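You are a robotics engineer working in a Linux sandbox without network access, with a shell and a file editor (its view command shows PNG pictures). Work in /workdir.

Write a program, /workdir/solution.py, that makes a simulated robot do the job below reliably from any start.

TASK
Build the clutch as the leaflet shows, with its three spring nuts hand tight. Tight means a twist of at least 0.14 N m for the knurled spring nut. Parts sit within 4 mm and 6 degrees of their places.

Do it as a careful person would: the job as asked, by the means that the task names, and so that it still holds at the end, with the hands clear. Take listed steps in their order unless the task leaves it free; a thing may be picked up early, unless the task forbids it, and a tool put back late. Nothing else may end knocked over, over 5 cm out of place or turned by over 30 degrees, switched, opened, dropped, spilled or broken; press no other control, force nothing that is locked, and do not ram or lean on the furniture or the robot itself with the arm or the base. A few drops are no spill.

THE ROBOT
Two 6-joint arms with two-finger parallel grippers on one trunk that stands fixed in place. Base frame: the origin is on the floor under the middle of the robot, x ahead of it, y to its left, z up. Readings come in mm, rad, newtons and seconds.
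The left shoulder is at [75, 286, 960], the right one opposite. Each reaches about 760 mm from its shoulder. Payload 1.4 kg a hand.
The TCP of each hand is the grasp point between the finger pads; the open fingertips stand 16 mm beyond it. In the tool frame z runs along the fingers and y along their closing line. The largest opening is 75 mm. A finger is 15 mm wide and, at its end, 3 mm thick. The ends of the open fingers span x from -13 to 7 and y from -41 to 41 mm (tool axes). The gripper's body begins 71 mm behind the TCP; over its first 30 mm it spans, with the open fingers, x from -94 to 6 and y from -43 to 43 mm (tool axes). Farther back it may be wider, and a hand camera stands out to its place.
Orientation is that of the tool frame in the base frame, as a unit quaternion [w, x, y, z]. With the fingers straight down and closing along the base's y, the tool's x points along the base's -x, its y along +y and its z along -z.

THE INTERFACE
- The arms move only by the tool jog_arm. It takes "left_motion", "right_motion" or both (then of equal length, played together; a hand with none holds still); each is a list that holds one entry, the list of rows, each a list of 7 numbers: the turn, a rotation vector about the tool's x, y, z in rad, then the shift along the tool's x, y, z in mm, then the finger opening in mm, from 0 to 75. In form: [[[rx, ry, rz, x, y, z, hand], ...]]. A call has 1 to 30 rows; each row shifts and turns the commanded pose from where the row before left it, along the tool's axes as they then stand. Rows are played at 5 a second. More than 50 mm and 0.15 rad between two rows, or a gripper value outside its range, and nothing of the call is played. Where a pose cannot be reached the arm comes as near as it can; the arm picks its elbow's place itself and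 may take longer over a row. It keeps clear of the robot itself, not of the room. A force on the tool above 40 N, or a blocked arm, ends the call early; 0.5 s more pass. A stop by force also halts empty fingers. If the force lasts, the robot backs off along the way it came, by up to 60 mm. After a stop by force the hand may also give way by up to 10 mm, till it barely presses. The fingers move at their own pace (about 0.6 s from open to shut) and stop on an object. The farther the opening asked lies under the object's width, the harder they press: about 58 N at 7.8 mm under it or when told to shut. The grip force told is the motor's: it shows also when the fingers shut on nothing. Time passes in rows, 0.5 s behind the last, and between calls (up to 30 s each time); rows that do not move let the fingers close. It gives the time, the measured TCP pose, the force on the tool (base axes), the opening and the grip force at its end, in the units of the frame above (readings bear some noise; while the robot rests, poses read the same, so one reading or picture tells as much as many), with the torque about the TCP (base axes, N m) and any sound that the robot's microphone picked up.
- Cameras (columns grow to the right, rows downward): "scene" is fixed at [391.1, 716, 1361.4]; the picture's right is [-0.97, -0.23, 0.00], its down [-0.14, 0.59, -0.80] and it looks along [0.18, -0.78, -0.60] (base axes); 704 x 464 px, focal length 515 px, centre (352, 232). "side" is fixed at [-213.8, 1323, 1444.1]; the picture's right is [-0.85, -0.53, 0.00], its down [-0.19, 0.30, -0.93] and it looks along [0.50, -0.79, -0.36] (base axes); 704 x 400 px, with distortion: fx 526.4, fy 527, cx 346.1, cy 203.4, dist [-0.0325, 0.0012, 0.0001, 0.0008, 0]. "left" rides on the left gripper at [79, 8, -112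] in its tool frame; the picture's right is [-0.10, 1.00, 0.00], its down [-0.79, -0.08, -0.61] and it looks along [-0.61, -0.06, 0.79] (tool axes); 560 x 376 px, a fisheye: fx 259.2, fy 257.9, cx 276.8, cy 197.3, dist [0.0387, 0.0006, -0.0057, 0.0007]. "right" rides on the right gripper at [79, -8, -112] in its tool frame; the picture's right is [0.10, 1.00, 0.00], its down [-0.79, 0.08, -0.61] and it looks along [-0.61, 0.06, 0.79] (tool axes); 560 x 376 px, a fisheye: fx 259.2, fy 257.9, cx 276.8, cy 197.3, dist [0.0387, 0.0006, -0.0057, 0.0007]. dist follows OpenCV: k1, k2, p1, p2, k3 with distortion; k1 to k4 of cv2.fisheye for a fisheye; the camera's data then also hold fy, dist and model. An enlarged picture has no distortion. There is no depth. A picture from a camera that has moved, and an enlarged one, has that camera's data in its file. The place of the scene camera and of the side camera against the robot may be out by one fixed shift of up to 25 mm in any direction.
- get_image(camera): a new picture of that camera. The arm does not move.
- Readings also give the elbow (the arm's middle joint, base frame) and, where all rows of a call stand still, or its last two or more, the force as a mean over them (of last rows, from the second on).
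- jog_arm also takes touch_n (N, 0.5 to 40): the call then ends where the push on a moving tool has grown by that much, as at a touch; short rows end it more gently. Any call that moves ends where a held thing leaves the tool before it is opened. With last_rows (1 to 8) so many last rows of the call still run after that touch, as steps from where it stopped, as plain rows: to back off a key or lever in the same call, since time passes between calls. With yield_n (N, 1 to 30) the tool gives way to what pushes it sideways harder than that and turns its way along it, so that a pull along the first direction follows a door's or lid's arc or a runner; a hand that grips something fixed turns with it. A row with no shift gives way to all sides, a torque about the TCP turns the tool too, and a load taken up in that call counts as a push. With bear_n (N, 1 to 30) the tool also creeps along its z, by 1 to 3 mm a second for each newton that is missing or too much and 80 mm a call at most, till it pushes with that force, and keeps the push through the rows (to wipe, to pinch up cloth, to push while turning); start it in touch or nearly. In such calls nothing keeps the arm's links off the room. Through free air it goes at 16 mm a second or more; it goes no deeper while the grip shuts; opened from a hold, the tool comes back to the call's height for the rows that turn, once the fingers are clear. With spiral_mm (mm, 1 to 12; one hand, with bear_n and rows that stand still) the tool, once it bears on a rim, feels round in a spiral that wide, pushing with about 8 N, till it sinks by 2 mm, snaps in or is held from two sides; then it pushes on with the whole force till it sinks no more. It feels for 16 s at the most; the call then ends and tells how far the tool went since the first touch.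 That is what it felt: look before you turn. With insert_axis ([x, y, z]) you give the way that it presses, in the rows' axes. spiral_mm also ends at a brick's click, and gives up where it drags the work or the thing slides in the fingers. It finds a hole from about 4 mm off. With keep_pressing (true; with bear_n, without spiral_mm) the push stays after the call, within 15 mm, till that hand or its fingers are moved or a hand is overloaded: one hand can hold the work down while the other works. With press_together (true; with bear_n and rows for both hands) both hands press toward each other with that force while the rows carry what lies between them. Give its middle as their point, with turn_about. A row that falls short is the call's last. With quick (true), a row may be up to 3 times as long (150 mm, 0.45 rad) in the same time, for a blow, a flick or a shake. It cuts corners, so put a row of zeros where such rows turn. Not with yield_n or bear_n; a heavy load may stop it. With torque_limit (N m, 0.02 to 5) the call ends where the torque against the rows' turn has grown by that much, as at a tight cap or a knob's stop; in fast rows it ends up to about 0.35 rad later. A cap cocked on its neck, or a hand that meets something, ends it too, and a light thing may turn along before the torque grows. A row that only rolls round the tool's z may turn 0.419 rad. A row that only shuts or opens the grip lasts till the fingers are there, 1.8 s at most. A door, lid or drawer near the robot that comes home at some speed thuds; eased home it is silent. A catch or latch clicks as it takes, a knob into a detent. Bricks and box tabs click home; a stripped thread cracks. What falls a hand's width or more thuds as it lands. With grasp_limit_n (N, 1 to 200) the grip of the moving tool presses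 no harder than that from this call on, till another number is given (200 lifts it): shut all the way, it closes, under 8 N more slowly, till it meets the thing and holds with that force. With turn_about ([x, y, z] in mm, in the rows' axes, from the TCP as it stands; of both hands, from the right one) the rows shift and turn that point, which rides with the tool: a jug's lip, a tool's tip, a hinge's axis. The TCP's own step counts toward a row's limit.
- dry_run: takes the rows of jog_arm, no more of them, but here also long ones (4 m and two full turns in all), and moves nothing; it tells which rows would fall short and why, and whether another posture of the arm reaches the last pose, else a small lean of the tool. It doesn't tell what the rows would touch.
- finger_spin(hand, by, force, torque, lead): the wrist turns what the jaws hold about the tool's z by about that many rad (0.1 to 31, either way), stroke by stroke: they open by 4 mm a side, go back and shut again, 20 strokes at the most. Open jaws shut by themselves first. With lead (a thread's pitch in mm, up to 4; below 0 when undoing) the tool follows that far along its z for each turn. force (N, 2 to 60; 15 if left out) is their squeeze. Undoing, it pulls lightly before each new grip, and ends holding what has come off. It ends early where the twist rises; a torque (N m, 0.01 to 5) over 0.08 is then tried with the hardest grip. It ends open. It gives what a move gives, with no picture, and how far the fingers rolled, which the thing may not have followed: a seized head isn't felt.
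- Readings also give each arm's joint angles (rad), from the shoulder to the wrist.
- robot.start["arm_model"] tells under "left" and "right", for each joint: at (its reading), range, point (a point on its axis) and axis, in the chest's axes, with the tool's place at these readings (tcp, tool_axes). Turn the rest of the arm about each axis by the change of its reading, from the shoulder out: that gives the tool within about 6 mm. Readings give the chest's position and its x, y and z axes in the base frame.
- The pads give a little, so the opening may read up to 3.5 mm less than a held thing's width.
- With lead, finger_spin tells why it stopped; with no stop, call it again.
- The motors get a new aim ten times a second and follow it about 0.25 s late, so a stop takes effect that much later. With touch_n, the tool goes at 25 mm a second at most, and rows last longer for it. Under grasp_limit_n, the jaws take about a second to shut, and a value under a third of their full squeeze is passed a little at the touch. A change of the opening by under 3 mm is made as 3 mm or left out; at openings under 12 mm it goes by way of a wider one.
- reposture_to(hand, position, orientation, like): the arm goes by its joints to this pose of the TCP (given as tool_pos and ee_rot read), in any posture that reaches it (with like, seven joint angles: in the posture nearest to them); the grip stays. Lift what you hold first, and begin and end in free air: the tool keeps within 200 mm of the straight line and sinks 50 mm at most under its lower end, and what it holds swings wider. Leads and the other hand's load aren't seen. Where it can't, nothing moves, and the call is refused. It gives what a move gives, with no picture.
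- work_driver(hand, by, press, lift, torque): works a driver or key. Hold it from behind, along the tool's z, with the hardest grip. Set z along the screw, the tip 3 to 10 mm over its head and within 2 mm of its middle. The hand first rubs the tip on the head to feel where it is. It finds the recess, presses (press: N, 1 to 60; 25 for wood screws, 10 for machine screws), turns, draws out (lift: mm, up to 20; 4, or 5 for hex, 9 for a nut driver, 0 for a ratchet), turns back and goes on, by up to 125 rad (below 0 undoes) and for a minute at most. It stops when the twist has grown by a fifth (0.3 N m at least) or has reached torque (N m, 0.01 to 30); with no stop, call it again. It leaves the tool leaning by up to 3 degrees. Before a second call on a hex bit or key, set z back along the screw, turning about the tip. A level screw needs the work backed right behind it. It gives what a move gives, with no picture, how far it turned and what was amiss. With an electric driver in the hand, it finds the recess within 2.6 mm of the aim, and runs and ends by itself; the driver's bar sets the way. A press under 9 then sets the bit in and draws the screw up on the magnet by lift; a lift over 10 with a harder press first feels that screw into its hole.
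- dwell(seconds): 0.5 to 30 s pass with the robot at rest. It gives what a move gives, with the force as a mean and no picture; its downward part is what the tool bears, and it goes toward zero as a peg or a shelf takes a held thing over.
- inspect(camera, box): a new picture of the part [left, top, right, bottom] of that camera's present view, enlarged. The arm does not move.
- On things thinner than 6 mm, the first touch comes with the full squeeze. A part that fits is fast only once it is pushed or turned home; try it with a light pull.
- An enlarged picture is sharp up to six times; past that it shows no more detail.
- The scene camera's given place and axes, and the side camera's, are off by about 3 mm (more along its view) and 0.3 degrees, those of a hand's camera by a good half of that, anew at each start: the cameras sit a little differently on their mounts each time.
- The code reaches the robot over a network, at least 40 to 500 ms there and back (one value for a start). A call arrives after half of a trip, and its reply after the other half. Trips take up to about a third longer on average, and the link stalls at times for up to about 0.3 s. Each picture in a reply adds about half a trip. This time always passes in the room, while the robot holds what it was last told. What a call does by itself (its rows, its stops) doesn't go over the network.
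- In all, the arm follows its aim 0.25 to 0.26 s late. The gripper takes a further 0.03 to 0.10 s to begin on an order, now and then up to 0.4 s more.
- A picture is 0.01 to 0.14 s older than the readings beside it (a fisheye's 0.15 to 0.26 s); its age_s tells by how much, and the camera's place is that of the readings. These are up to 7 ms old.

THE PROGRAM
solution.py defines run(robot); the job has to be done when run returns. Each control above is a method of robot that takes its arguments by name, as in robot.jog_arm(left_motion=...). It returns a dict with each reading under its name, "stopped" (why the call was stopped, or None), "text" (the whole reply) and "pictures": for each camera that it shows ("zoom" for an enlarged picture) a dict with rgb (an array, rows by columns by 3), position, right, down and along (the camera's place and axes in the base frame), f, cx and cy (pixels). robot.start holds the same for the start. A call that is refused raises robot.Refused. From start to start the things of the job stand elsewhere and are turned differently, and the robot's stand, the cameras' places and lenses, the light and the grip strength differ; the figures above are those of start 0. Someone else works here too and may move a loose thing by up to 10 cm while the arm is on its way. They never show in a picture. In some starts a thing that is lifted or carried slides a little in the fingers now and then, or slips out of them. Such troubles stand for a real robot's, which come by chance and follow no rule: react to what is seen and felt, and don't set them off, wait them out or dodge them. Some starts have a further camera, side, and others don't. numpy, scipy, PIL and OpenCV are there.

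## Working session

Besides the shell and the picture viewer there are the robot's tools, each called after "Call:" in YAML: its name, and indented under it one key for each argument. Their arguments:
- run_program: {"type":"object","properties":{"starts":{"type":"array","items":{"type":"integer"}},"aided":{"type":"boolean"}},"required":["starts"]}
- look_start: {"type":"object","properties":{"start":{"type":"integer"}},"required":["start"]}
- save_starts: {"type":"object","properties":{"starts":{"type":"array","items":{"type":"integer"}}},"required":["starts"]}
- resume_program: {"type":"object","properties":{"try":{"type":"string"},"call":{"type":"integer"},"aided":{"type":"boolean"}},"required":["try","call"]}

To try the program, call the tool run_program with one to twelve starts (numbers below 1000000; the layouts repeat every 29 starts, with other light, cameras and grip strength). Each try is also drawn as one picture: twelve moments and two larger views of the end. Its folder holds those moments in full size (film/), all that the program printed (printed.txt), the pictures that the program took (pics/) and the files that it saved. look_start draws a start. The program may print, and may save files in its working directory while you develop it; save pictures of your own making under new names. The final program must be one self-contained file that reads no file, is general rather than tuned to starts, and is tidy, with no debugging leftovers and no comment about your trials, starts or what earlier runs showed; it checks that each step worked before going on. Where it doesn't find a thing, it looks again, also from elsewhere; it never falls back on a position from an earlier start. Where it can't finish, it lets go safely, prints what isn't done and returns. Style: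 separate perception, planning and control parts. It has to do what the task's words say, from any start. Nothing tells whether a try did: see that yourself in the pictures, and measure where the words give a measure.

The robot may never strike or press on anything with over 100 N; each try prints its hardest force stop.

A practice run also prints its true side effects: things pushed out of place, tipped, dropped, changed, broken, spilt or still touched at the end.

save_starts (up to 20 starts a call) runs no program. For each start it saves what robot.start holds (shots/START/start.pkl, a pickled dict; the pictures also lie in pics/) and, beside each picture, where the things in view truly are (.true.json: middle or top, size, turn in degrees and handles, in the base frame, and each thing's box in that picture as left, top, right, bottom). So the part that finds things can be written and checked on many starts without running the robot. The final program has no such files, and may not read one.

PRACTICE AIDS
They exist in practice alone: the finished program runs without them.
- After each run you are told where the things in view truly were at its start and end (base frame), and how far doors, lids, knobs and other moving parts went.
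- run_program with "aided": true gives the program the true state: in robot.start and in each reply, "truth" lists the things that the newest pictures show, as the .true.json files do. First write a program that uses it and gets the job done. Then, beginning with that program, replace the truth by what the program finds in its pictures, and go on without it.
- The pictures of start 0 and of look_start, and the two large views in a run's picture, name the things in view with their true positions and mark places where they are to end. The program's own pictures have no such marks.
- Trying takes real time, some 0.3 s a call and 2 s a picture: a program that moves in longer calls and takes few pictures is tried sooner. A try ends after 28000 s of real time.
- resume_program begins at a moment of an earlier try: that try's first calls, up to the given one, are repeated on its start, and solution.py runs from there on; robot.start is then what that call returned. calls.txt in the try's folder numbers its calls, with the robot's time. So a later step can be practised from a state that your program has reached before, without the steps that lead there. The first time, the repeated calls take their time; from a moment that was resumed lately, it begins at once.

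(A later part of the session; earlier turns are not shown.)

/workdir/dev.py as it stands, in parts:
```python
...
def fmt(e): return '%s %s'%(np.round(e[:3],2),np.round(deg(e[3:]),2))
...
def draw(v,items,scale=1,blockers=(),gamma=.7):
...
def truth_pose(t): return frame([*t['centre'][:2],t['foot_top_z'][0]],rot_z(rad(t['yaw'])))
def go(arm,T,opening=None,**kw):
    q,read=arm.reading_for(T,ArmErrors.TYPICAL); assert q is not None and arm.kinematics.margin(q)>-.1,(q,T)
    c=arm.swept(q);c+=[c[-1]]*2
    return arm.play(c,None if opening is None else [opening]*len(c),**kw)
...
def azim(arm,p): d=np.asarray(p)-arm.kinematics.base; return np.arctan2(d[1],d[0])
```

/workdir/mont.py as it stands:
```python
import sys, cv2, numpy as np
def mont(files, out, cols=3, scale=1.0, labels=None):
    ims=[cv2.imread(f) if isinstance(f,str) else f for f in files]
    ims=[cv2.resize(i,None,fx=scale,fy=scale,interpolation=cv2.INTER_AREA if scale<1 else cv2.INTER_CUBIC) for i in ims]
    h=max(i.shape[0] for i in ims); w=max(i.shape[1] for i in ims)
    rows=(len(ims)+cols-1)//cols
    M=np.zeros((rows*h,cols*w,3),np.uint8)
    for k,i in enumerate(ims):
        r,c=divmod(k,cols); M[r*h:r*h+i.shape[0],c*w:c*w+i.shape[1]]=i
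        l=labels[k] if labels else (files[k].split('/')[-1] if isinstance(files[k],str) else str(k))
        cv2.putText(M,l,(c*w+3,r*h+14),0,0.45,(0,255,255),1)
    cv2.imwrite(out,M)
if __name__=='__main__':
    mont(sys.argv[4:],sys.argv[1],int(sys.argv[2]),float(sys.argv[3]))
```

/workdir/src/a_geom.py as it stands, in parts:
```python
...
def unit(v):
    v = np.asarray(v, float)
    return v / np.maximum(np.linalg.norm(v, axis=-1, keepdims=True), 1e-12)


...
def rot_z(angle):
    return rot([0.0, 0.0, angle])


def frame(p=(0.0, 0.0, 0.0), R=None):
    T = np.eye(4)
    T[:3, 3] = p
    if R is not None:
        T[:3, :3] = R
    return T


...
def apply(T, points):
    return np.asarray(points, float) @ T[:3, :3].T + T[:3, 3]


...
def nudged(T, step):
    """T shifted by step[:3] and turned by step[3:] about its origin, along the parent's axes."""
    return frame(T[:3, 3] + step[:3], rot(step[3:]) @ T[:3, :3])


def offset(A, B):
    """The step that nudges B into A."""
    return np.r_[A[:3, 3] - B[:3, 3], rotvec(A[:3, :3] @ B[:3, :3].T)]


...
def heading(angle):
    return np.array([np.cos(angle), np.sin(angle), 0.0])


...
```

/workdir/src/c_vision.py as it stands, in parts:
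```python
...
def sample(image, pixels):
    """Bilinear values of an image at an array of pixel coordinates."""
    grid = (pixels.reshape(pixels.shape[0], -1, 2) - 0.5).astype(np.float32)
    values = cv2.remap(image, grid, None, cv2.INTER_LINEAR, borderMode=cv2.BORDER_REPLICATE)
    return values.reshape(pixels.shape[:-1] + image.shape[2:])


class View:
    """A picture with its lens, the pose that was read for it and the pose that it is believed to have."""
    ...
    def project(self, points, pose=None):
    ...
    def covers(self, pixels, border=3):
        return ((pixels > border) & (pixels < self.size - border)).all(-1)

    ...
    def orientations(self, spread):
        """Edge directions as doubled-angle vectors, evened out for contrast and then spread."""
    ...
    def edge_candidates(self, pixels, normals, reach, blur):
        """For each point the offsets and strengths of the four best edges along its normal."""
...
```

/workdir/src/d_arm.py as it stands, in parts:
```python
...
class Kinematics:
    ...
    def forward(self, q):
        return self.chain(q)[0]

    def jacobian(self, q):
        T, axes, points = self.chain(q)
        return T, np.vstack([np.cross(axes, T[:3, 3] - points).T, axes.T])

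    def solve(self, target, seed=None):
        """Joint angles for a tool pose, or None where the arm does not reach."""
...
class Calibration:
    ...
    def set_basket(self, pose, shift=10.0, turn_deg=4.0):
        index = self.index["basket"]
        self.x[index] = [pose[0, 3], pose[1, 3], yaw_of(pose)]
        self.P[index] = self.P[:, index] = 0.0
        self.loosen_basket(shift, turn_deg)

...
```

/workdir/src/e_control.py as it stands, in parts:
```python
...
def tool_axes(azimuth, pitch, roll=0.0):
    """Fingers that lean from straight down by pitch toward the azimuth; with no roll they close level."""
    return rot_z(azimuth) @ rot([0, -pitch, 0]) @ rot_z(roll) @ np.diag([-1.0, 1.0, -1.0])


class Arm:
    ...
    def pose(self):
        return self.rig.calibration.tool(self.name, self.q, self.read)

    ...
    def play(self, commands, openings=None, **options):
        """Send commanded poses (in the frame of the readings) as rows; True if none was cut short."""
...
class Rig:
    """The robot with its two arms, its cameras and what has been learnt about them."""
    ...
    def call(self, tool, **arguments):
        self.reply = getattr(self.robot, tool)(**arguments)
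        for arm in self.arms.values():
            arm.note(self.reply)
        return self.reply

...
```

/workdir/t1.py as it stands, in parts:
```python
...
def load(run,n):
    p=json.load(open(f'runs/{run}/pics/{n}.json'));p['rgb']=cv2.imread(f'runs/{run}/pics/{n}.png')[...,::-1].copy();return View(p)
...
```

```bash
cd /workdir && cat > solution.py <<'E'
import sys; sys.path.insert(0,'/workdir')
from dev import *
def run(robot):
    rig=Rig(robot);cal=rig.calibration;R=rig.arms['right'];K=R.kinematics
    B=truth_pose([t for t in robot.start['truth'] if t['name']=='clutch basket'][0]);cal.set_basket(B,.5,.5);b=B[:3,3]
    az=azim(R,b)
    go(R,frame(b-20*heading(az)+150*UP,tool_axes(az,rad(35))))
    qc=K.solve(R.command,R.q);D=[]
    def rec(tag):
        D.append(dict(tag=tag,qc=qc.copy(),q=R.q.copy(),p=R.read[:3,3].copy(),quat=rig.reply['right_ee_rot'],f=R.force,t=R.torque,clock=rig.reply['clock']))
    rec('start')
    for i in range(3): R.play([R.command]);rec('still1')
    rig.call('dwell',seconds=2);rec('dwell')
    for j in range(6):
        for s in [1]*7+[-1]*10+[1]*3:
            qc[j]+=s*rad(.12 if j<3 else .3);R.play([K.forward(qc)]);rec(f'j{j} {s}')
    for j in (1,2,0):
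      for s in (1,-1):
        qc[j]+=s*rad(2);R.play([K.forward(qc)]);rec(f'big j{j} {s}')
        rig.call('dwell',seconds=1);rec('dwell')
        R.play([R.command]*4);rec('still4')
        R.play([R.command]*10);rec('still10')
    pickle.dump((D,K),open('data.pkl','wb'))
E
cat > j1.py <<'E'
from dev import *
D,K=pickle.load(open(sys.argv[1]+'/data.pkl','rb'))
for d in D:
    T,J=K.jacobian(d['q']);e=d['p']-T[:3,3]
    A=np.vstack([J[:3]/.04,np.eye(6)/.0003]);q=d['q']+np.linalg.lstsq(A,np.r_[e/.04,np.zeros(6)],rcond=None)[0]
    print('%-10s %5.1f'%(d['tag'],d['clock']),deg(q-d['qc']),np.round(e,1))
E
```

```text
(no output)
```

Call:
run_program:
  starts: [2]
  aided: true

```text
start 2: the program ran to its end; ended at 158 s after 149 calls; force stops 0; side effects: none; picture: runs/009_start2/film.png
truly, at the start (base frame, mm): clutch basket middle [558.0, -1.0, 786.0], turned -74.0 degrees; friction plate middle [475.0, 190.0, 760.0], turned -89.0 degrees; steel plate middle [472.0, 340.0, 759.0], turned -89.0 degrees; friction plate middle [622.0, 343.0, 760.0], turned -89.0 degrees; steel plate middle [625.0, 193.0, 759.0], turned -89.0 degrees; friction plate middle [620.0, -190.0, 760.0], turned -90.0 degrees; clutch lifter middle [522.0, -347.0, 759.0], turned -39.0 degrees; pressure plate middle [620.0, -340.0, 770.0], turned -90.0 degrees; spring cup middle [414.0, -184.0, 760.0], turned -64.0 degrees; clutch spring middle [457.0, -175.0, 765.0], turned 125.0 degrees; spring cup middle [499.0, -215.0, 760.0], turned -157.0 degrees; clutch spring middle [433.0, -389.0, 765.0], turned 91.0 degrees; spring cup middle [533.0, -390.0, 760.0], turned 155.0 degrees; clutch spring middle [533.0, -278.0, 765.0], turned -80.0 degrees; knurled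 spring nut middle [416.0, -128.0, 755.0], turned 31.0 degrees; knurled spring nut middle [406.0, -355.0, 755.0], turned -61.0 degrees
truly, at the end (base frame, mm): clutch basket middle [558.0, -1.0, 786.0], turned -74.0 degrees; friction plate middle [475.0, 190.0, 760.0], turned -89.0 degrees; steel plate middle [472.0, 340.0, 759.0], turned -89.0 degrees; friction plate middle [622.0, 343.0, 760.0], turned -89.0 degrees; steel plate middle [625.0, 193.0, 759.0], turned -89.0 degrees; friction plate middle [620.0, -190.0, 760.0], turned -90.0 degrees; clutch lifter middle [522.0, -347.0, 759.0], turned -39.0 degrees; pressure plate middle [620.0, -340.0, 770.0], turned -90.0 degrees; spring cup middle [414.0, -184.0, 760.0], turned -64.0 degrees; clutch spring middle [457.0, -175.0, 765.0], turned 125.0 degrees; spring cup middle [499.0, -215.0, 760.0], turned -157.0 degrees; clutch spring middle [433.0, -389.0, 765.0], turned 91.0 degrees; spring cup middle [533.0, -390.0, 760.0], turned 155.0 degrees; clutch spring middle [533.0, -278.0, 765.0], turned -80.0 degrees; knurled spring nut middle [416.0, -128.0, 755.0], turned 31.0 degrees; knurled spring nut middle [406.0, -355.0, 755.0], turned -61.0 degrees
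```

```bash
cd /workdir && python3 j1.py $(ls -d runs/* | tail -1)
```

```text
start        3.9 [-0.01 -0.81  0.97 -0.35 -0.09  0.4 ] [ 0.2 -0.2  0.4]
still1       4.7 [-0.01 -0.81  0.97 -0.35 -0.09  0.4 ] [ 0.2 -0.2  0.4]
still1       5.6 [-0.01 -0.81  0.97 -0.35 -0.09  0.4 ] [ 0.2 -0.2  0.4]
still1       6.5 [-0.01 -0.81  0.97 -0.35 -0.09  0.4 ] [ 0.2 -0.2  0.4]
dwell        9.2 [-0.01 -0.81  0.97 -0.35 -0.09  0.4 ] [ 0.2 -0.2  0.4]
j0 1        10.1 [ 0.03 -0.83  0.97 -0.34  0.01  0.41] [-0.1  0.1  0.6]
j0 1        11.1 [ 0.06 -0.47  0.34  0.03  0.01  0.18] [ 0.1  0.  -0.1]
j0 1        12.0 [ 0.05 -0.42  0.26  0.03  0.13  0.17] [0.3 0.  0.7]
j0 1        12.9 [-0.16 -0.49  0.49 -0.33 -0.22  0.  ] [-0.3  0.  -0.2]
j0 1        13.8 [-0.16 -0.45  0.58 -0.38 -0.11  0.  ] [-0.   0.2 -0.4]
j0 1        14.7 [-0.1  -0.45  0.6  -0.36 -0.09  0.  ] [ 0.1 -0.4 -0.5]
j0 1        15.6 [-0.07 -0.48  0.68 -0.37 -0.09  0.11] [ 0.4 -0.4  0. ]
j0 -1       16.5 [-0.01 -0.49  0.68 -0.36 -0.1   0.12] [0.1 0.  0.1]
j0 -1       17.5 [ 0.01 -0.48  0.84 -0.5  -0.09  0.11] [ 0.5 -0.2  0.2]
j0 -1       18.4 [ 0.07 -0.47  0.84 -0.51 -0.11  0.  ] [ 0.2  0.3 -0. ]
j0 -1       19.2 [ 0.06 -0.47  0.84 -0.51 -0.21 -0.11] [0.3 0.2 0.1]
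j0 -1       20.1 [ 0.12 -0.49  0.83 -0.5  -0.23 -0.16] [-0.   0.7  0.3]
j0 -1       21.0 [ 0.12 -0.46  0.77 -0.46 -0.1   0.12] [-0.1 -0.1 -0.4]
j0 -1       21.9 [ 0.2  -0.4   0.62 -0.41 -0.08  0.11] [ 0.9 -0.2  0.8]
j0 -1       22.8 [ 0.15 -0.41  0.63 -0.4  -0.11  0.  ] [0.4 0.4 0.8]
j0 -1       23.7 [ 0.16 -0.37  0.45 -0.37 -0.11  0.  ] [0.  0.3 0.1]
j0 -1       24.6 [ 0.12 -0.34  0.46 -0.38 -0.22 -0.11] [-0.   0.3 -0.2]
j0 1        25.5 [ 0.09 -0.35  0.45 -0.38 -0.1  -0.11] [ 0.1  0.1 -0.1]
j0 1        26.4 [ 0.07 -0.38  0.46 -0.36 -0.11 -0.11] [-0.2  0.4  0.1]
j0 1        27.3 [ 0.04 -0.38  0.48 -0.34 -0.11  0.  ] [-0.2  0.1 -0. ]
j1 1        28.2 [-0.01 -0.42  0.44 -0.39 -0.13 -0.1 ] [-0.3  1.   0. ]
j1 1        29.2 [-0.02 -0.07 -0.32  0.24 -0.2  -0.11] [ 0.1 -0.4  0.2]
j1 1        30.1 [-0.   -0.17 -0.14  0.19 -0.09 -0.11] [ 0.4 -0.   0.3]
j1 1        31.0 [ 0.02 -0.31  0.38 -0.14 -0.1  -0.11] [-0.3 -0.2 -0. ]
j1 1        31.9 [ 0.09 -0.48  0.69 -0.38 -0.09  0.  ] [ 0.4 -0.3 -0.3]
j1 1        32.8 [ 0.03 -0.52  0.79 -0.55 -0.1  -0.11] [-0.4 -0.  -0.3]
j1 1        33.8 [-0.01 -0.26  0.38 -0.08 -0.21 -0.11] [-0.  -0.3 -1.1]
j1 -1       34.7 [-0.19 -0.05  0.34  0.06 -0.2  -0.11] [ 0.3 -0.3  0.5]
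j1 -1       35.5 [ 0.04  0.01  0.29  0.1  -0.11 -0.11] [-0.1  0.2 -0.1]
j1 -1       36.5 [-0.05 -0.08  0.57 -0.47 -0.23 -0.11] [-0.2  0.5  0.3]
j1 -1       37.4 [ 0.04  0.09  0.47 -0.31 -0.11  0.01] [-0.1  0.2 -0.3]
j1 -1       38.2 [-0.05  0.15  0.47 -0.28 -0.23 -0.11] [-0.3  0.4  0.3]
j1 -1       39.1 [-0.07  0.31 -0.04  0.14 -0.22 -0.11] [-0.3  0.1  0.4]
j1 -1       40.0 [-0.07  0.07  0.37 -0.27 -0.22 -0.11] [-0.3  0.1 -0. ]
j1 -1       40.9 [-0.04  0.25  0.32 -0.18 -0.2  -0.  ] [ 0.2 -0.6 -0.7]
j1 -1       41.8 [-0.03  0.35  0.3  -0.07 -0.2  -0.  ] [ 0.3 -0.5 -0.3]
j1 -1       42.7 [-0.04  0.34  0.12 -0.1  -0.2  -0.  ] [ 0.8 -0.3  0.8]
j1 1        43.6 [ 0.01  0.25  0.13 -0.1  -0.1   0.  ] [0.4 0.2 0.5]
j1 1        44.5 [-0.09  0.03  0.56 -0.37 -0.22  0.  ] [0.1 0.1 0.2]
j1 1        45.4 [-0.09  0.   -0.05  0.34 -0.1  -0.11] [-0.1  0.1  0.2]
j2 1        46.3 [-0.1  -0.05 -0.02  0.12 -0.21 -0.11] [-0.3 -0.2 -0.7]
j2 1        47.2 [-0.   -0.1   0.45 -0.3  -0.09  0.  ] [ 0.2 -0.2  0.2]
j2 1        48.1 [ 0.09 -0.13  0.36 -0.19 -0.09  0.  ] [ 0.5 -0.3  0.6]
j2 1        49.0 [-0.02 -0.09  0.36 -0.32 -0.12 -0.11] [-0.2  0.9  0.2]
j2 1        50.0 [ 0.07 -0.04  0.59 -0.28 -0.12 -0.11] [-0.6  0.4 -0.7]
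j2 1        50.9 [-0.06 -0.1   0.46 -0.26 -0.11 -0.11] [-0.5  0.2 -0.1]
j2 1        51.8 [ 0.01 -0.14  0.21 -0.09 -0.1   0.  ] [0.4 0.1 0.8]
j2 -1       52.6 [ 0.04 -0.06  0.16  0.05 -0.11  0.  ] [-0.2  0.1 -0.4]
j2 -1       53.7 [ 0.08 -0.1  -0.1   0.15 -0.08 -0.  ] [ 0.  -0.8 -0.2]
j2 -1       54.6 [-0.03  0.03 -0.12  0.34 -0.12 -0.11] [-0.4  0.6 -0.1]
j2 -1       55.6 [-0.18  0.04 -0.56  0.52 -0.09 -0.11] [ 0.1 -0.4 -0.2]
j2 -1       56.5 [-0.04  0.06 -0.16  0.24 -0.12 -0.11] [-0.5  0.5  0.1]
j2 -1       57.4 [-0.04  0.06 -0.04  0.24 -0.12 -0.11] [-0.5  0.5  0.1]
j2 -1       58.3 [-0.07  0.14 -0.22  0.43 -0.22 -0.11] [-0.1  0.3 -0.6]
j2 -1       59.2 [-0.05  0.09  0.18 -0.07  0.11 -0.11] [-0.3  0.5 -0.1]
j2 -1       60.1 [ 0.1   0.1   0.18  0.03  0.14 -0.11] [ 0.3 -0.3 -0.1]
j2 -1       61.0 [-0.16  0.01  0.02 -0.07 -0.27  0.12] [ 0.1 -0.1  0.1]
j2 1        61.9 [ 0.09  0.03  0.42 -0.16 -0.2  -0.  ] [ 0.2 -0.5  0.5]
j2 1        62.8 [-0.02  0.02  0.29 -0.19 -0.2   0.  ] [ 0.3 -0.3  0.1]
j2 1        63.7 [ 0.02 -0.08  0.68 -0.49 -0.21  0.  ] [0.2 0.1 0.1]
j3 1        64.6 [-0.   -0.08  0.58 -0.38 -0.21  0.  ] [ 0.2 -0.2 -0. ]
j3 1        65.5 [-0.02 -0.03  0.48 -0.45 -0.2   0.  ] [ 0.  -0.5  0.4]
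j3 1        66.3 [-0.11 -0.11  0.56 -0.69 -0.21  0.  ] [ 0.3 -0.   0.4]
j3 1        67.2 [ 0.03  0.03  0.39 -0.26  0.01  0.  ] [-0.4 -0.1 -0.4]
j3 1        68.2 [-0.06 -0.1   0.67 -0.67  0.    0.01] [-0.   0.5  0.3]
j3 1        69.0 [ 0.05 -0.07  0.55 -0.58  0.12  0.01] [0.1 0.4 0. ]
j3 1        69.9 [ 0.05 -0.01  0.08 -0.13 -0.11  0.01] [-0.3  0.1  0.2]
j3 -1       70.8 [ 0.04  0.06 -0.03  0.26 -0.11  0.01] [-0.3  0.1 -0.5]
j3 -1       71.7 [ 0.09 -0.07  0.59 -0.37 -0.09  0.  ] [ 0.2 -0.4 -0.3]
j3 -1       72.6 [ 0.04 -0.01  0.32  0.04 -0.11  0.01] [0.1 0.3 0.5]
j3 -1       73.5 [ 0.06 -0.1   0.51 -0.35 -0.11  0.01] [-0.6  0.2 -0.2]
j3 -1       74.4 [ 0.04 -0.01  0.05  0.25 -0.11  0.  ] [0.  0.2 0.5]
j3 -1       75.3 [ 0.08  0.03 -0.07  0.29  0.11  0.01] [-0.1  0.7  0.1]
j3 -1       76.2 [ 0.   -0.02  0.5  -0.41  0.02  0.  ] [0.7 0.2 1.1]
j3 -1       77.1 [ 0.04  0.05 -0.11  0.22  0.12  0.01] [-0.   0.3 -0.2]
j3 -1       78.0 [ 0.14  0.14 -0.6   0.7   0.13  0.12] [-0.1  0.1 -0.7]
j3 -1       78.9 [ 0.04 -0.01  0.26 -0.22  0.12  0.12] [0.1 0.4 0.6]
j3 1        79.8 [ 0.13 -0.03  0.28 -0.49  0.13  0.12] [0.1 0.  0.7]
j3 1        80.7 [-0.01  0.05 -0.05 -0.06 -0.09  0.12] [ 0.2 -0.3 -0.2]
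j3 1        81.6 [ 0.02  0.03  0.02 -0.4  -0.1   0.12] [0.3 0.3 0.3]
j4 1        82.5 [ 0.05  0.07 -0.25  0.08 -0.18  0.01] [0.  0.4 0.3]
j4 1        83.3 [-0.01  0.06 -0.23  0.11 -0.46  0.  ] [ 0.2 -0.3  0.3]
j4 1        84.2 [-0.08  0.12 -0.52  0.47 -0.32  0.18] [ 0.1  0.2 -0.3]
j4 1        85.1 [ 0.1   0.03 -0.03  0.06  0.03  0.12] [ 0.1 -0.4 -0.2]
j4 1        86.0 [ 0.01  0.07 -0.06  0.01 -0.28  0.  ] [ 0.2 -0.  -0.3]
j4 1        87.0 [-0.12  0.1  -0.06  0.03 -0.13  0.12] [-0.1  0.3 -0.1]
j4 1        87.9 [-0.07  0.07 -0.01 -0.05 -0.43  0.12] [-0.4  0.1 -0.8]
j4 -1       88.8 [-0.06  0.06 -0.03 -0.06 -0.14  0.12] [-0.3  0.3 -0.5]
j4 -1       89.7 [ 0.11  0.05 -0.02 -0.05  0.18  0.12] [-0.1 -0.4 -0.5]
j4 -1       90.6 [ 0.14 -0.12  0.73 -0.47  0.02 -0.11] [0.1 0.1 0.4]
j4 -1       91.5 [ 0.1  -0.15  0.6  -0.36  0.33 -0.11] [ 0.1 -0.3 -0.6]
j4 -1       92.4 [ 0.18 -0.22  0.69 -0.58  0.41 -0.  ] [ 0.4 -0.6  0.2]
j4 -1       93.3 [-0.02 -0.15  0.33 -0.17 -0.19 -0.11] [-0.7  0.6 -0.8]
j4 -1       94.2 [ 0.05 -0.12  0.3  -0.16  0.12 -0.11] [-0.3  0.2  0.2]
j4 -1       95.1 [ 0.18 -0.14  0.32 -0.14  0.45 -0.  ] [ 0.1 -0.8  0.2]
j4 -1       96.0 [-0.04 -0.08  0.08  0.06 -0.21 -0.11] [-0.5  0.5 -0.2]
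j4 -1       96.9 [ 0.15 -0.13  0.12  0.01  0.22 -0.11] [0.3 0.4 0.8]
j4 1        97.8 [-0.05 -0.09  0.12 -0.01 -0.2  -0.11] [0.3 0.8 0.5]
j4 1        98.7 [-0.03 -0.1   0.12 -0.   -0.47 -0.12] [ 0.7 -0.2  0.5]
j4 1        99.5 [ 0.09 -0.13  0.19 -0.15  0.14 -0.  ] [ 0.1 -0.5  0.3]
j5 1       100.4 [ 0.1  -0.14  0.18 -0.15  0.14 -0.3 ] [ 0.1 -0.4  0.4]
j5 1       101.3 [-0.   -0.11  0.17 -0.18 -0.21 -0.03] [ 0.2 -0.2  0.2]
j5 1       102.2 [-0.01 -0.12  0.18 -0.17 -0.21 -0.38] [ 0.2 -0.4  0.3]
j5 1       103.1 [ 0.17 -0.17  0.19 -0.19  0.12 -0.28] [-0.2  0.3 -0.4]
j5 1       104.0 [ 0.09  0.11 -0.52  0.48  0.14 -0.18] [ 0.4 -0.3 -0.2]
j5 1       105.1 [ 0.17  0.05  0.36 -0.07  0.15 -0.03] [ 0.4 -0.8 -0.2]
j5 1       106.0 [ 0.11 -0.01  0.04  0.21  0.14 -0.32] [ 0.3 -0.2  0.5]
j5 -1      106.9 [ 0.11 -0.01  0.04  0.21  0.14 -0.02] [ 0.3 -0.2  0.5]
j5 -1      107.8 [ 0.11 -0.01  0.04  0.21  0.14  0.28] [ 0.3 -0.2  0.5]
j5 -1      108.7 [ 0.06 -0.01  0.19 -0.15  0.12  0.12] [-0.4  0.3  0.2]
j5 -1      109.6 [ 0.02  0.01  0.18 -0.06 -0.1   0.08] [-0.  -0.1  0.1]
j5 -1      110.5 [ 0.02  0.01  0.18 -0.06 -0.1   0.38] [-0.  -0.1  0.1]
j5 -1      111.4 [-0.01 -0.02  0.33 -0.36 -0.09  0.22] [ 0.3 -0.1  0.6]
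j5 -1      112.3 [ 0.    0.32 -0.74  0.61 -0.1   0.12] [ 0.1 -0.1 -0.1]
j5 -1      113.2 [ 0.01  0.32 -0.75  0.61 -0.1   0.42] [ 0.1 -0.   0. ]
j5 -1      114.0 [ 0.01  0.18  0.17 -0.35 -0.1   0.32] [ 0.1 -0.1  0.2]
j5 -1      115.0 [ 0.12  0.29 -0.48  0.54 -0.1   0.1 ] [-0.2 -0.3  0. ]
j5 1       115.9 [ 0.01  0.22 -0.51  0.49 -0.1  -0.2 ] [ 0.1 -0.  -0.2]
j5 1       116.8 [ 0.04  0.18 -0.06 -0.18 -0.11  0.13] [-0.1  0.2  0.2]
j5 1       117.7 [ 0.01  0.19  0.08 -0.16 -0.1  -0.17] [-0.1 -0.2 -0.1]
big j1 1   118.6 [ 0.13 -0.55  0.23 -0.27 -0.21 -0.17] [-0.3 -0.3 -0.8]
dwell      120.3 [ 0.   -0.51  0.58 -0.34 -0.21 -0.17] [ 0.1 -0.2  0.2]
still4     121.8 [ 0.   -0.51  0.58 -0.34 -0.21 -0.17] [ 0.1 -0.2  0.2]
still10    124.5 [ 0.   -0.51  0.58 -0.34 -0.21 -0.17] [ 0.1 -0.2  0.2]
big j1 -1  125.4 [ 0.13  0.53  0.2   0.21 -0.21 -0.11] [-0.1 -0.1 -0.6]
dwell      127.1 [ 0.02  0.47  0.28  0.1  -0.21 -0.17] [0.1 0.  0.2]
still4     128.6 [ 0.02  0.47  0.28  0.1  -0.21 -0.17] [0.1 0.  0.2]
still10    131.3 [ 0.02  0.47  0.28  0.1  -0.21 -0.17] [0.1 0.  0.2]
big j2 1   132.2 [0.15 0.02 0.2  0.06 0.01 0.  ] [-0.2  0.1 -0.1]
dwell      133.9 [0.04 0.   0.03 0.08 0.01 0.  ] [0.2 0.3 0.4]
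still4     135.4 [0.04 0.   0.03 0.08 0.01 0.  ] [0.2 0.3 0.4]
still10    138.1 [0.04 0.   0.03 0.08 0.01 0.  ] [0.2 0.3 0.4]
big j2 -1  138.9 [ 0.07  0.01  0.85 -0.19  0.11  0.01] [-0.2  0.6  0.2]
dwell      140.6 [ 0.04 -0.03  0.73 -0.24  0.12  0.  ] [-0.4 -0.   0.3]
still4     142.1 [ 0.04 -0.03  0.73 -0.24  0.12  0.  ] [-0.4 -0.   0.3]
still10    144.8 [ 0.04 -0.03  0.73 -0.24  0.12  0.  ] [-0.4 -0.   0.3]
big j0 1   145.7 [-0.09 -0.38  0.7  -0.06  0.02  0.  ] [ 0.  -0.1 -0. ]
dwell      147.4 [-0.11 -0.33  0.69 -0.07  0.02  0.  ] [ 0.2 -0.2  0.1]
still4     148.9 [-0.11 -0.33  0.69 -0.07  0.02  0.  ] [ 0.2 -0.2  0.1]
still10    151.6 [-0.11 -0.33  0.69 -0.07  0.02  0.  ] [ 0.2 -0.2  0.1]
big j0 -1  152.5 [ 0.13 -0.02 -0.44  0.54 -0.1  -0.11] [-0.2 -0.1  0.4]
dwell      154.2 [ 0.14 -0.01 -0.43  0.54 -0.1   0.  ] [-0.2 -0.1  0.2]
still4     155.7 [ 0.14 -0.01 -0.43  0.54 -0.1   0.  ] [-0.2 -0.1  0.2]
still10    158.4 [ 0.14 -0.01 -0.43  0.54 -0.1   0.  ] [-0.2 -0.1  0.2]
```

```bash
cd /workdir && cat > j1.py <<'E'
from dev import *
D,K=pickle.load(open(sys.argv[1]+'/data.pkl','rb'))
az=np.arctan2(300,500);Rz=rot_z(az)
out=[]
for d in D[4:125]:
    T=K.forward(d['qc']);e=Rz.T@(d['p']-T[:3,3]);out.append(e)
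out=np.array(out)
for i in range(0,len(out)-1,20):
    print(D[4+i+1]['tag'])
    for k in range(3):print('  ',' '.join('%5.1f'%x for x in out[i+1:i+21,k]))
print(out.mean(0),out.std(0),np.diff(out,axis=0).std(0))
E
python3 j1.py runs/009_start2
```

```text
j0 1
    -2.1  -1.0  -0.7  -0.3  -0.5  -0.7  -1.0  -1.0  -1.1  -1.2  -1.1  -1.1  -1.1  -0.6  -0.7  -0.1  -0.1  -0.1  -0.2  -0.4
     0.5   0.7   0.2  -0.9  -1.2  -0.8  -0.4   0.2   0.4   1.0   1.1   1.7   1.6   2.2   1.8   1.9   1.7   1.1   0.9   0.7
     2.5   2.3   2.4   2.2   1.3   1.2   1.0   1.1   0.3   0.1   0.2   0.4   0.4   0.7   0.7   1.4   1.1   1.2   1.4   1.3
j1 1
     0.1   0.5   0.1  -0.8  -0.9  -0.8  -1.0  -1.7  -1.7  -0.6  -1.0  -1.2  -0.8  -0.7  -1.0  -1.5  -0.5  -0.4  -1.1  -1.1
     0.2   0.3   0.2   0.4   1.1   0.6   0.5  -1.4   0.7   0.2   0.8   0.1  -0.1  -0.2   0.2   0.2   0.2   0.4  -0.3  -0.6
     1.9   2.3   2.1   0.8   1.0   1.1   0.2  -1.6  -2.0  -1.9  -3.2  -3.7  -2.9  -2.4  -4.0  -5.1  -3.8  -3.0  -3.0  -0.3
j2 1
    -0.4  -0.7  -0.7  -0.2  -1.5  -1.0  -0.4  -0.9  -0.1  -0.8   0.4  -0.3  -0.9  -0.8  -0.6  -1.0   0.1  -1.3  -0.6  -1.0
    -0.4   0.2   1.1   0.1   1.0  -0.3   0.4   0.7   0.9   0.0  -1.6  -0.1  -0.1  -0.1  -0.9   0.4  -0.7   1.4   0.4   0.8
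     0.3  -1.2  -0.6  -0.8  -2.7  -1.4   0.2  -0.5   1.3  -0.2   2.2  -0.0  -0.8  -0.8  -1.8  -2.1  -0.1  -2.5  -1.6  -2.5
j3 1
    -1.0  -0.4   0.4  -0.8  -0.3  -0.1   0.1  -1.0  -1.1  -1.6  -0.9  -1.2  -0.8  -0.5  -0.4  -0.2  -0.3   0.7   0.4   1.5
     0.6   0.4  -0.5   0.3  -0.5   0.2   0.8   0.7   1.1   0.7   1.0   0.7   0.5  -0.0   0.1   1.2   0.2   1.0   0.2   0.6
    -2.1  -1.8  -1.1  -2.2  -2.0  -1.7  -0.1  -0.8  -2.3  -1.9  -1.5  -0.5  -0.4  -2.1  -0.1   1.1  -1.1  -0.5  -0.0   0.3
j4 1
     0.7   0.5   0.4  -0.1   0.2   0.0   0.1   0.3   0.2  -1.3  -1.0  -0.5  -0.6  -0.6  -0.8  -0.5  -0.4  -0.3  -0.4  -0.2
     1.0   1.2   0.3   1.0   0.9  -0.7   0.7  -0.1   0.6   1.2  -0.0   0.5   0.3   0.0   0.4   0.2   0.8   0.0   1.0   0.4
     0.7   0.7   1.2  -0.2  -0.3  -0.7  -0.6  -0.3  -0.2  -2.5  -1.6  -1.1  -0.3  -0.4  -0.4   0.2   0.5   0.2   0.2   0.4
j5 1
    -0.1   0.1  -0.0   0.1   0.4  -1.4  -1.0  -1.0  -1.0  -0.3  -0.6  -0.6  -0.0   0.5   0.6   0.4  -0.4   0.2   0.8  -0.0
     0.3   0.5   0.1   1.1   0.4   1.2   0.4   0.6   0.8   0.4   0.5   0.7   0.4   0.4   0.7   0.6   1.5   0.2   0.8   0.2
     0.5   0.3   0.4   0.8   1.3  -2.5  -0.5  -0.5  -0.5  -0.8  -1.1  -1.1  -1.2   0.4   0.5  -2.1  -0.7   0.2  -1.0  -2.0
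[-0.51  0.43 -0.44] [0.63 0.65 1.52] [0.55 0.71 1.05]
```

```bash
cd /workdir && ls -d runs/007* && cat runs/007_start2/solution.py 2>/dev/null | head -40; ls runs/007*/pics | head -40
```

```text
runs/007_start2
runs/007_start5
import sys; sys.path.insert(0,'/workdir')
from dev0 import *
from kin import Kin
import json
def run(robot):
    d=D(robot); rng=np.random.default_rng(1)
    B=np.array([t for t in robot.start['truth'] if t['name']=='clutch basket'][0]['centre']); json.dump(robot.start['truth'],open('truth.json','w'))
    for h,sy in (('right',-1),('left',1)):
        k=Kin(robot.start['arm_model'][h]); pic0=robot.start['pictures'][h]; p0,R0=pose(robot.start,h)
        def campic(p,R):
            M=R@R0.T; q=dict(pic0); q['position']=p+M@(pic0['position']-p0)
            for a in('right','down','along'): q[a]=M@pic0[a]
            return q
        def jgo(q1,g):
            p,R=d.c[h]; q0,_,_=k.ik(p,R); n=int(np.ceil(np.abs(q1-q0).max()/0.06))+1; rr=[]
            for i in range(1,n+1):
                p1,R1=k.fk(q0+(q1-q0)*i/n); rr+=rows(p,R,p1,R1,g,45); p,R=p1,R1
            for i in range(0,len(rr),30): d.r=robot.jog_arm(**{h+'_motion':[rr[i:i+30]]})
            d.c[h]=(p,R)
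            d.r=robot.jog_arm(**{h+'_motion':[[[0]*6+[g]]]})
            print(h,pose(d.r,h)[0]-p,d.r['stopped'],[d.r[x] for x in d.r if 'out of' in x],file=d.log)
        n=0
        while n<22:
            p=B+[rng.uniform(-170,0),sy*rng.uniform(-20,250 if n%2 else 60),rng.uniform(90,150)]
            az=np.degrees(np.arctan2(p[1]-300*sy,p[0]-60))
            R=down(az+rng.uniform(-45,45),rng.uniform(0,45),rng.uniform(-40,40) if n%3==0 else 0)
            q,e,m=k.ik(p,R)
            if e>.1 or m<.08: continue
            u,v=proj(campic(p,R),B)
            if not(90<u<470 and 50<v<170): continue
            jgo(q,75); c=campic(*pose(d.r,h)); d.zoom(h,B,259*85/np.linalg.norm(c['position']-B),c); n+=1
        # fingers against the table
        q,e,m=k.ik(np.array([B[0]-110,B[1],900]),down(-sy*30,15))
        for g in (75,50,25,0):
            jgo(q,g); d.r=robot.dwell(seconds=0.5)
            x=robot.inspect(camera=h,box=[170,150,390,330] if g>30 else [220,150,340,260]); d.data.append((h+'_fing',x['pictures']['zoom'],{kk:v for kk,v in d.r.items() if kk not in('pictures','text')}))
        jgo(k.at,75)
    d.save()
runs/007_start2/pics:
000_left.json
000_left.png
000_right.json
000_right.png
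000_scene.json
000_scene.png
000_side.json
000_side.png
003_zoom.json
003_zoom.png
007_zoom.json
007_zoom.png
010_zoom.json
010_zoom.png
014_zoom.json
014_zoom.png
018_zoom.json
018_zoom.png
022_zoom.json
022_zoom.png
026_zoom.json
026_zoom.png
029_zoom.json
029_zoom.png
033_zoom.json
033_zoom.png
037_zoom.json
037_zoom.png
041_zoom.json
041_zoom.png
045_zoom.json
045_zoom.png
048_zoom.json
048_zoom.png
052_zoom.json
052_zoom.png
055_zoom.json
055_zoom.png
059_zoom.json
```

```bash
cd /workdir && cat > g2.py <<'E'
from dev import *
from mont import mont
data=pickle.load(open('runs/007_start2/data.pkl','rb'))
ims=[]
for h,pic,r in data:
    if h!='right_fing':continue
    v=View('right',pic);w,x,y,z=r['right_ee_rot'];T=frame(r['right_tool_pos'],Rotation.from_quat([x,y,z,w]).as_matrix());g=r['right_finger_gap']
    im=draw(v,[],gamma=.5,scale=1.25)
    for s in(-1,1):
        prof=np.array([(7,-40),(7,16),(-5,16),(-21,0),(-44,-20)],float)
        for t,c in((0,(0,255,0)),(1,(255,0,255))):
            P=np.c_[prof[:,0],s*(g/2+t*(3+.25*(16-prof[:,1]))),prof[:,1]]
            cv2.polylines(im,[(v.project(apply(T,P))*1.25*16).astype(np.int32)],False,c,1,cv2.LINE_AA,4)
    print(g,fmt(offset(inv(T)@v.pose,np.eye(4))))
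    ims.append(im)
mont(ims,'tmp/a.png',2,1.0)
E
python3 g2.py
```

```text
75.0 [  79.73   -6.99 -111.98] [-30.75 -27.74  81.01]
50.0 [  79.44   -7.02 -111.93] [-30.74 -27.72  81.15]
25.1 [  79.52   -6.68 -112.05] [-30.66 -27.78  81.15]
0.0 [  79.4    -7.13 -112.21] [-30.72 -27.69  81.02]
```

View /workdir/tmp/a.png

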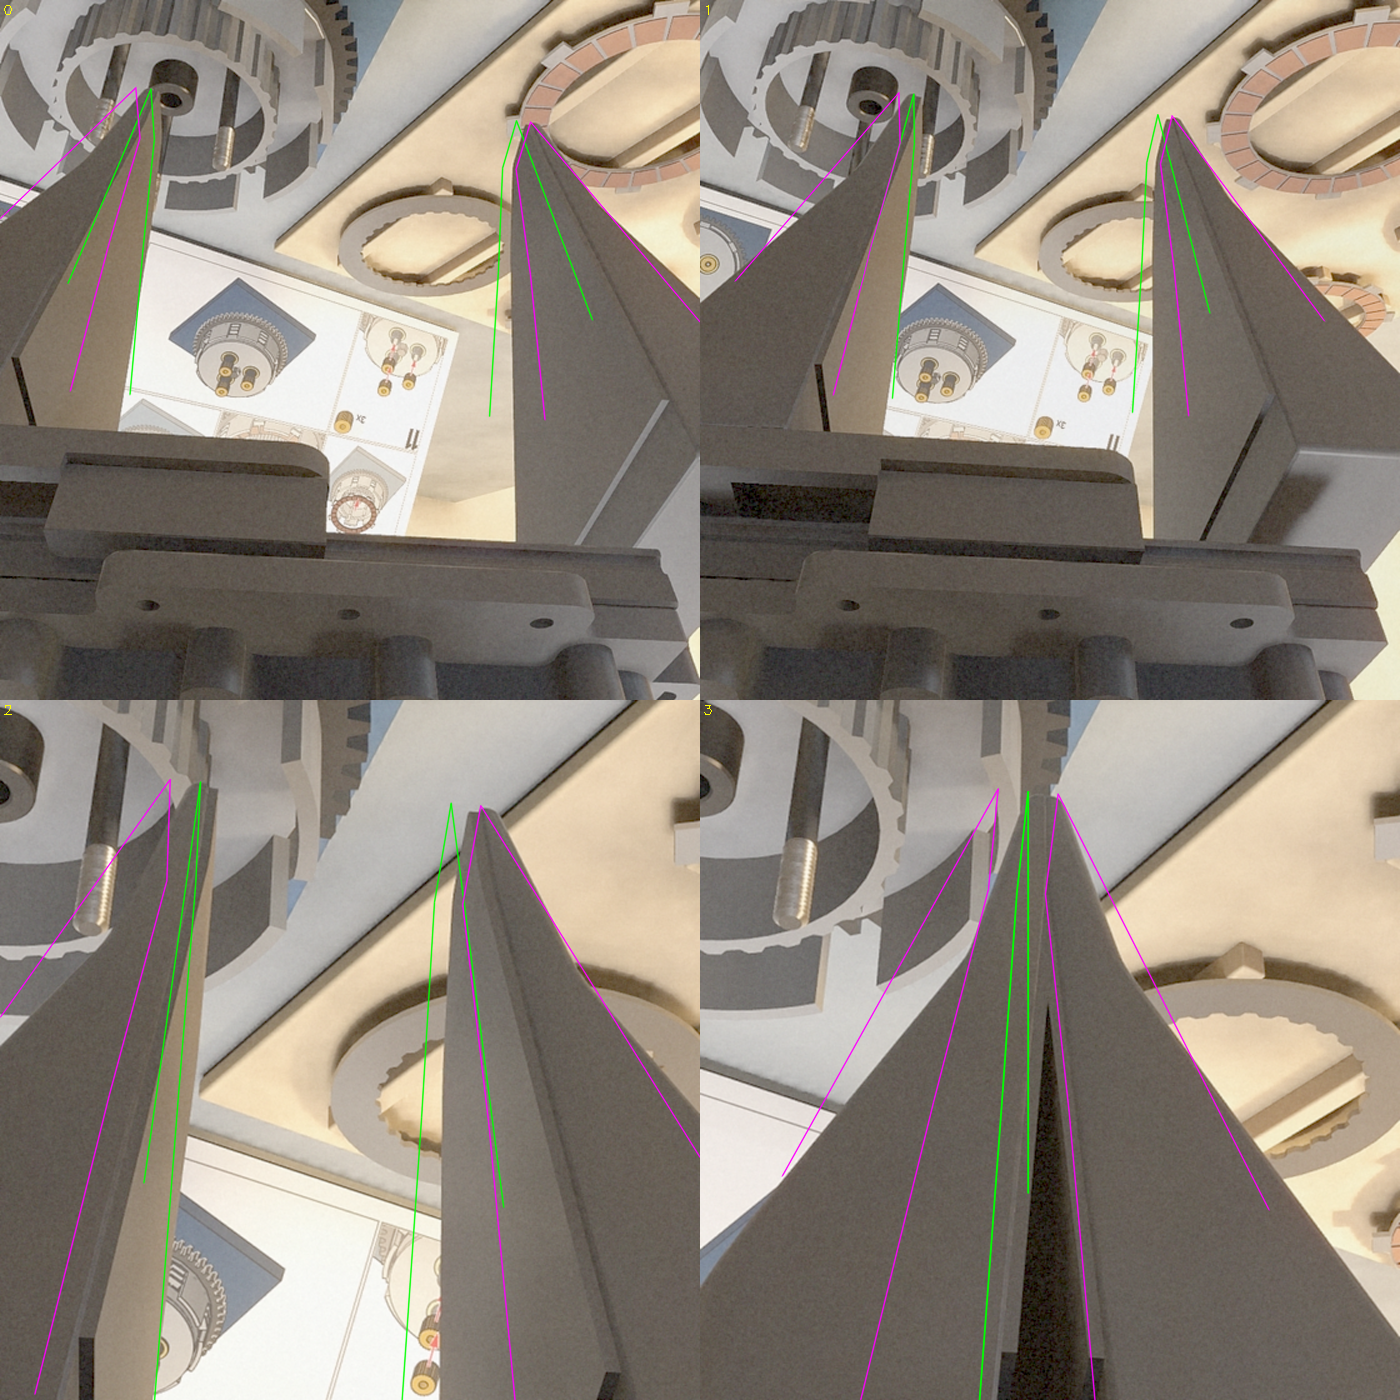

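```bash
cd /workdir && cat > pfit.py <<'E'
"""generic parameter fitting on edges (dev only)"""
from dev import *
def pfit(shared,ssig,local,lsig,model,views,stages,verbose=True):
    """model(k,shared,local_vec,sel)->(world pts,tangents,sel) in view k's frame; groups: views[k]=(view,group)"""
    shared=np.array(shared,float);s0=shared.copy();local=np.array(local,float);l0=local.copy();ns=len(shared);nl=local.shape[1]
    for reach,blur,sigma in stages:
        H=np.diag(np.r_[1/np.array(ssig)**2,np.tile(1/np.array(lsig)**2,len(local))]);data=[]
        for k,(v,g) in enumerate(views):
            P,Tn,sel=model(k,shared,local[g],None)
            if len(P)<5: continue
            u=v.project(P);a=unit(v.project(P+.1*Tn)-u);n=np.c_[-a[:,1],a[:,0]]
            J=np.zeros((len(P),ns+nl))
            for i in range(ns+nl):
                d=np.zeros(ns+nl);d[i]=1e-3
                J[:,i]=((v.project(model(k,shared+d[:ns],local[g]+d[ns:],sel)[0])-u)*n).sum(1)*1e3
            o,s=v.edge_candidates(u,n,reach,blur);data.append((np.r_[np.arange(ns),ns+g*nl+np.arange(nl)],J,o,s));v.cache={}
        step=np.zeros(len(H));tp=np.r_[s0-shared,(l0-local).ravel()]
        for it in range(12):
            A=H.copy();b=H@(tp-step);Q=[]
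            for idx,J,o,s in data:
                miss=o-(J@step[idx])[:,None];pull=s*np.exp(-.5*(miss/sigma)**2);tot=pull.sum(1);w=tot/(tot+.15)
                A[np.ix_(idx,idx)]+=(J.T*w)@J/(3*sigma**2);b[idx]+=J.T@((pull*miss).sum(1)/(tot+.15))/(3*sigma**2);Q.append(w.mean())
            step+=np.linalg.solve(A,b)
        shared+=step[:ns];local+=step[ns:].reshape(local.shape)
        if verbose:print(reach,'q %.2f'%np.mean(Q),shared)
    return shared,local,np.sqrt(np.diag(np.linalg.inv(A)))[:ns],np.array(Q)
E
cat > g3.py <<'E'
from pfit import *
from mont import mont
views=[];meta=[]
def tool(r,h):
    w,x,y,z=r[h+'_ee_rot'];return frame(r[h+'_tool_pos'],Rotation.from_quat([x,y,z,w]).as_matrix())
st=pickle.load(open('shots/0/start.pkl','rb'))
M={h:[] for h in('left','right')}
S=[pickle.load(open(f'shots/{i}/start.pkl','rb')) for i in range(40)]
for s in S:
    for h in M: M[h].append(offset(inv(tool(s,h))@View(h,s['pictures'][h]).pose,np.eye(4)))
for h in M: print(h,np.mean(M[h],0),np.std(M[h],0))
for h in M:
    print([round(s['pictures'][h]['f'],1) for s in S[:12]])
E
python3 g3.py
```

```text
left [  79.83    8.37 -113.05   -0.5    -0.55    1.6 ] [0.16 0.17 0.15 0.   0.   0.  ]
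right [  79.64   -6.96 -112.26   -0.53   -0.48    1.42] [0.17 0.15 0.15 0.   0.   0.  ]
[259.2, 259.2, 259.2, 259.2, 259.2, 259.2, 259.2, 259.2, 259.2, 259.2, 259.2, 259.2]
[259.2, 259.2, 259.2, 259.2, 259.2, 259.2, 259.2, 259.2, 259.2, 259.2, 259.2, 259.2]
```

```bash
cd /workdir && cat > g3.py <<'E'
from pfit import *
from mont import mont
def tool(r,h):
    w,x,y,z=r[h+'_ee_rot'];return frame(r[h+'_tool_pos'],Rotation.from_quat([x,y,z,w]).as_matrix())
S=[pickle.load(open(f'shots/{i}/start.pkl','rb')) for i in range(40)]
MO={h:nudged(np.eye(4),np.mean([offset(inv(tool(s,h))@View(h,s['pictures'][h]).pose,np.eye(4)) for s in S],0)) for h in('left','right')}
views=[];gaps=[];G={}
for i,s in enumerate(S):
    for h in MO:
        v=View(h,s['pictures'][h]);v.pose=MO[h];views.append((v,G.setdefault((i,h),len(G))));gaps.append(s[h+'_finger_gap'])
nf=len(views)
for i in(2,5):
    for h,pic,r in pickle.load(open(f'runs/007_start{i}/data.pkl','rb')):
        if h.endswith('_fing'):
            h=h[:-5];v=View(h,pic);v.pose=MO[h];views.append((v,G[(i,h)]));gaps.append(r[h+'_finger_gap'])
# vertices (x, dy, z)
V0=np.array([(7,1.7,16),(7,5.5,0),(7,19,-35), (7,0,16),(7,0,0),(7,2,-40), (-5,0,16),(-21,.3,0),(-44,1.5,-20)],float)
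SEG=[(0,1,12),(1,2,20),(3,0,3),(3,4,8),(4,5,14),(3,6,6),(6,7,10),(7,8,12)]
def model(k,sh,lo,sel):
    V=sh.reshape(-1,3);v=views[k][0];g=gaps[k];P=[];T=[];ok=[]
    for s in(-1,1):
        for a,b,n in SEG:
            A,B=V[a].copy(),V[b].copy();A[1]=s*(A[1]+g/2);B[1]=s*(B[1]+g/2)
            t=((np.arange(n)+.5)/n*.9+.05)[:,None];P.append(A+(B-A)*t);T.append(np.tile(unit(B-A),(n,1)))
            inner=s*(s*g/2-v.eye[1])
            ok.append(np.full(n,inner>10 if max(a,b)>=6 else (k>=nf and g>10 if a in(3,4) and b!=0 else True)))
    P=np.vstack(P);T=np.vstack(T);X=nudged(np.eye(4),lo);P=apply(X,P)
    if sel is None: sel=np.concatenate(ok)&v.covers(v.project(P))
    return P[sel],T[sel],sel
lo=np.zeros((len(G),6))
for key,g in G.items():
    pass
# coarse start: grid search of the shift on the fisheye pictures
for k in range(nf):
    v,g=views[k];best=None;F=v.orientations(1.0)
    for dy in np.arange(-5,5.1,.5):
        for dx in np.arange(-5,5.1,.5):
            d=np.r_[v.pose[:3,0]*dy+v.pose[:3,1]*dx,0,0,0];P,T,_=model(k,V0.ravel(),d,None);u=v.project(P);a=unit(v.project(P+.1*T)-u);n=np.c_[-a[:,1],a[:,0]]
            sc=(sample(F,u[:,None])[:,0]*np.c_[n[:,0]**2-n[:,1]**2,2*n[:,0]*n[:,1]]).sum()
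            if best is None or sc>best[0]:best=(sc,d)
    lo[g]=best[1];v.cache={}
start=lo.copy()
def model2(k,sh,l,sel): return model(k,sh,l+start[views[k][1]],sel)
sig=np.array([(.3,1,.3),(.3,2,3),(.3,3,.1),(.3,.3,.3),(.3,.5,.1),(.3,1,.1),(1,.3,.3),(2,.5,.1),(3,1,.1)]).ravel()
sh,lo,sd,Q=pfit(V0.ravel(),sig,0*lo,np.r_[[1.7]*3,rad([.17]*3)],model2,views,[(10,1.5,4),(6,1.2,2.2),(4,1,1.3),(3,1,.8),(3,1,.6)],False)
lo+=start
print(sh.reshape(-1,3));print(Q[:nf].mean(),Q[:nf].min(),Q[nf:])
for j,h in enumerate(MO):print(h,fmt(lo[j::2].mean(0)),fmt(lo[j::2].std(0)),fmt(offset(MO[h],np.eye(4))))
ims=[]
for k in(nf,nf+2,nf+3,nf+12):
    v,g=views[k];im=draw(v,[],gamma=.5,scale=1.25);P,T,_=model(k,sh,lo[g],None)
    for u in v.project(P)*1.25:cv2.circle(im,(int(u[0]),int(u[1])),1,(0,255,0),-1)
    ims.append(im)
mont(ims,'tmp/a.png',2,1.0)
E
time python3 g3.py
```

```text
[[  6.94   2.78  16.51]
 [  7.04   7.6  -10.79]
 [  7.49  17.3  -35.  ]
 [  7.25   0.04  15.15]
 [  7.86   0.04   0.02]
 [  7.59   2.62 -40.  ]
 [ -3.18   0.03  15.36]
 [-15.99  -0.05   0.01]
 [-34.67   1.31 -20.01]]
0.8133531720537498 0.7145682388031047 [0.74 0.74 0.71 0.11 0.76 0.72 0.73 0.05 0.79 0.77 0.79 0.05 0.74 0.75 0.74 0.08]
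left [-0.56  0.73 -1.74] [-0.01 -0.   -0.01] [1.75 1.11 1.82] [0.05 0.03 0.05] [  79.83    8.37 -113.05] [-28.45 -31.34  91.76]
right [-0.41  0.66 -1.32] [ 0.03 -0.   -0.02] [1.41 1.14 1.25] [0.05 0.04 0.06] [  79.64   -6.96 -112.26] [-30.57 -27.72  81.08]
real	0m23.236s
user	0m23.065s
sys	0m0.372s
```

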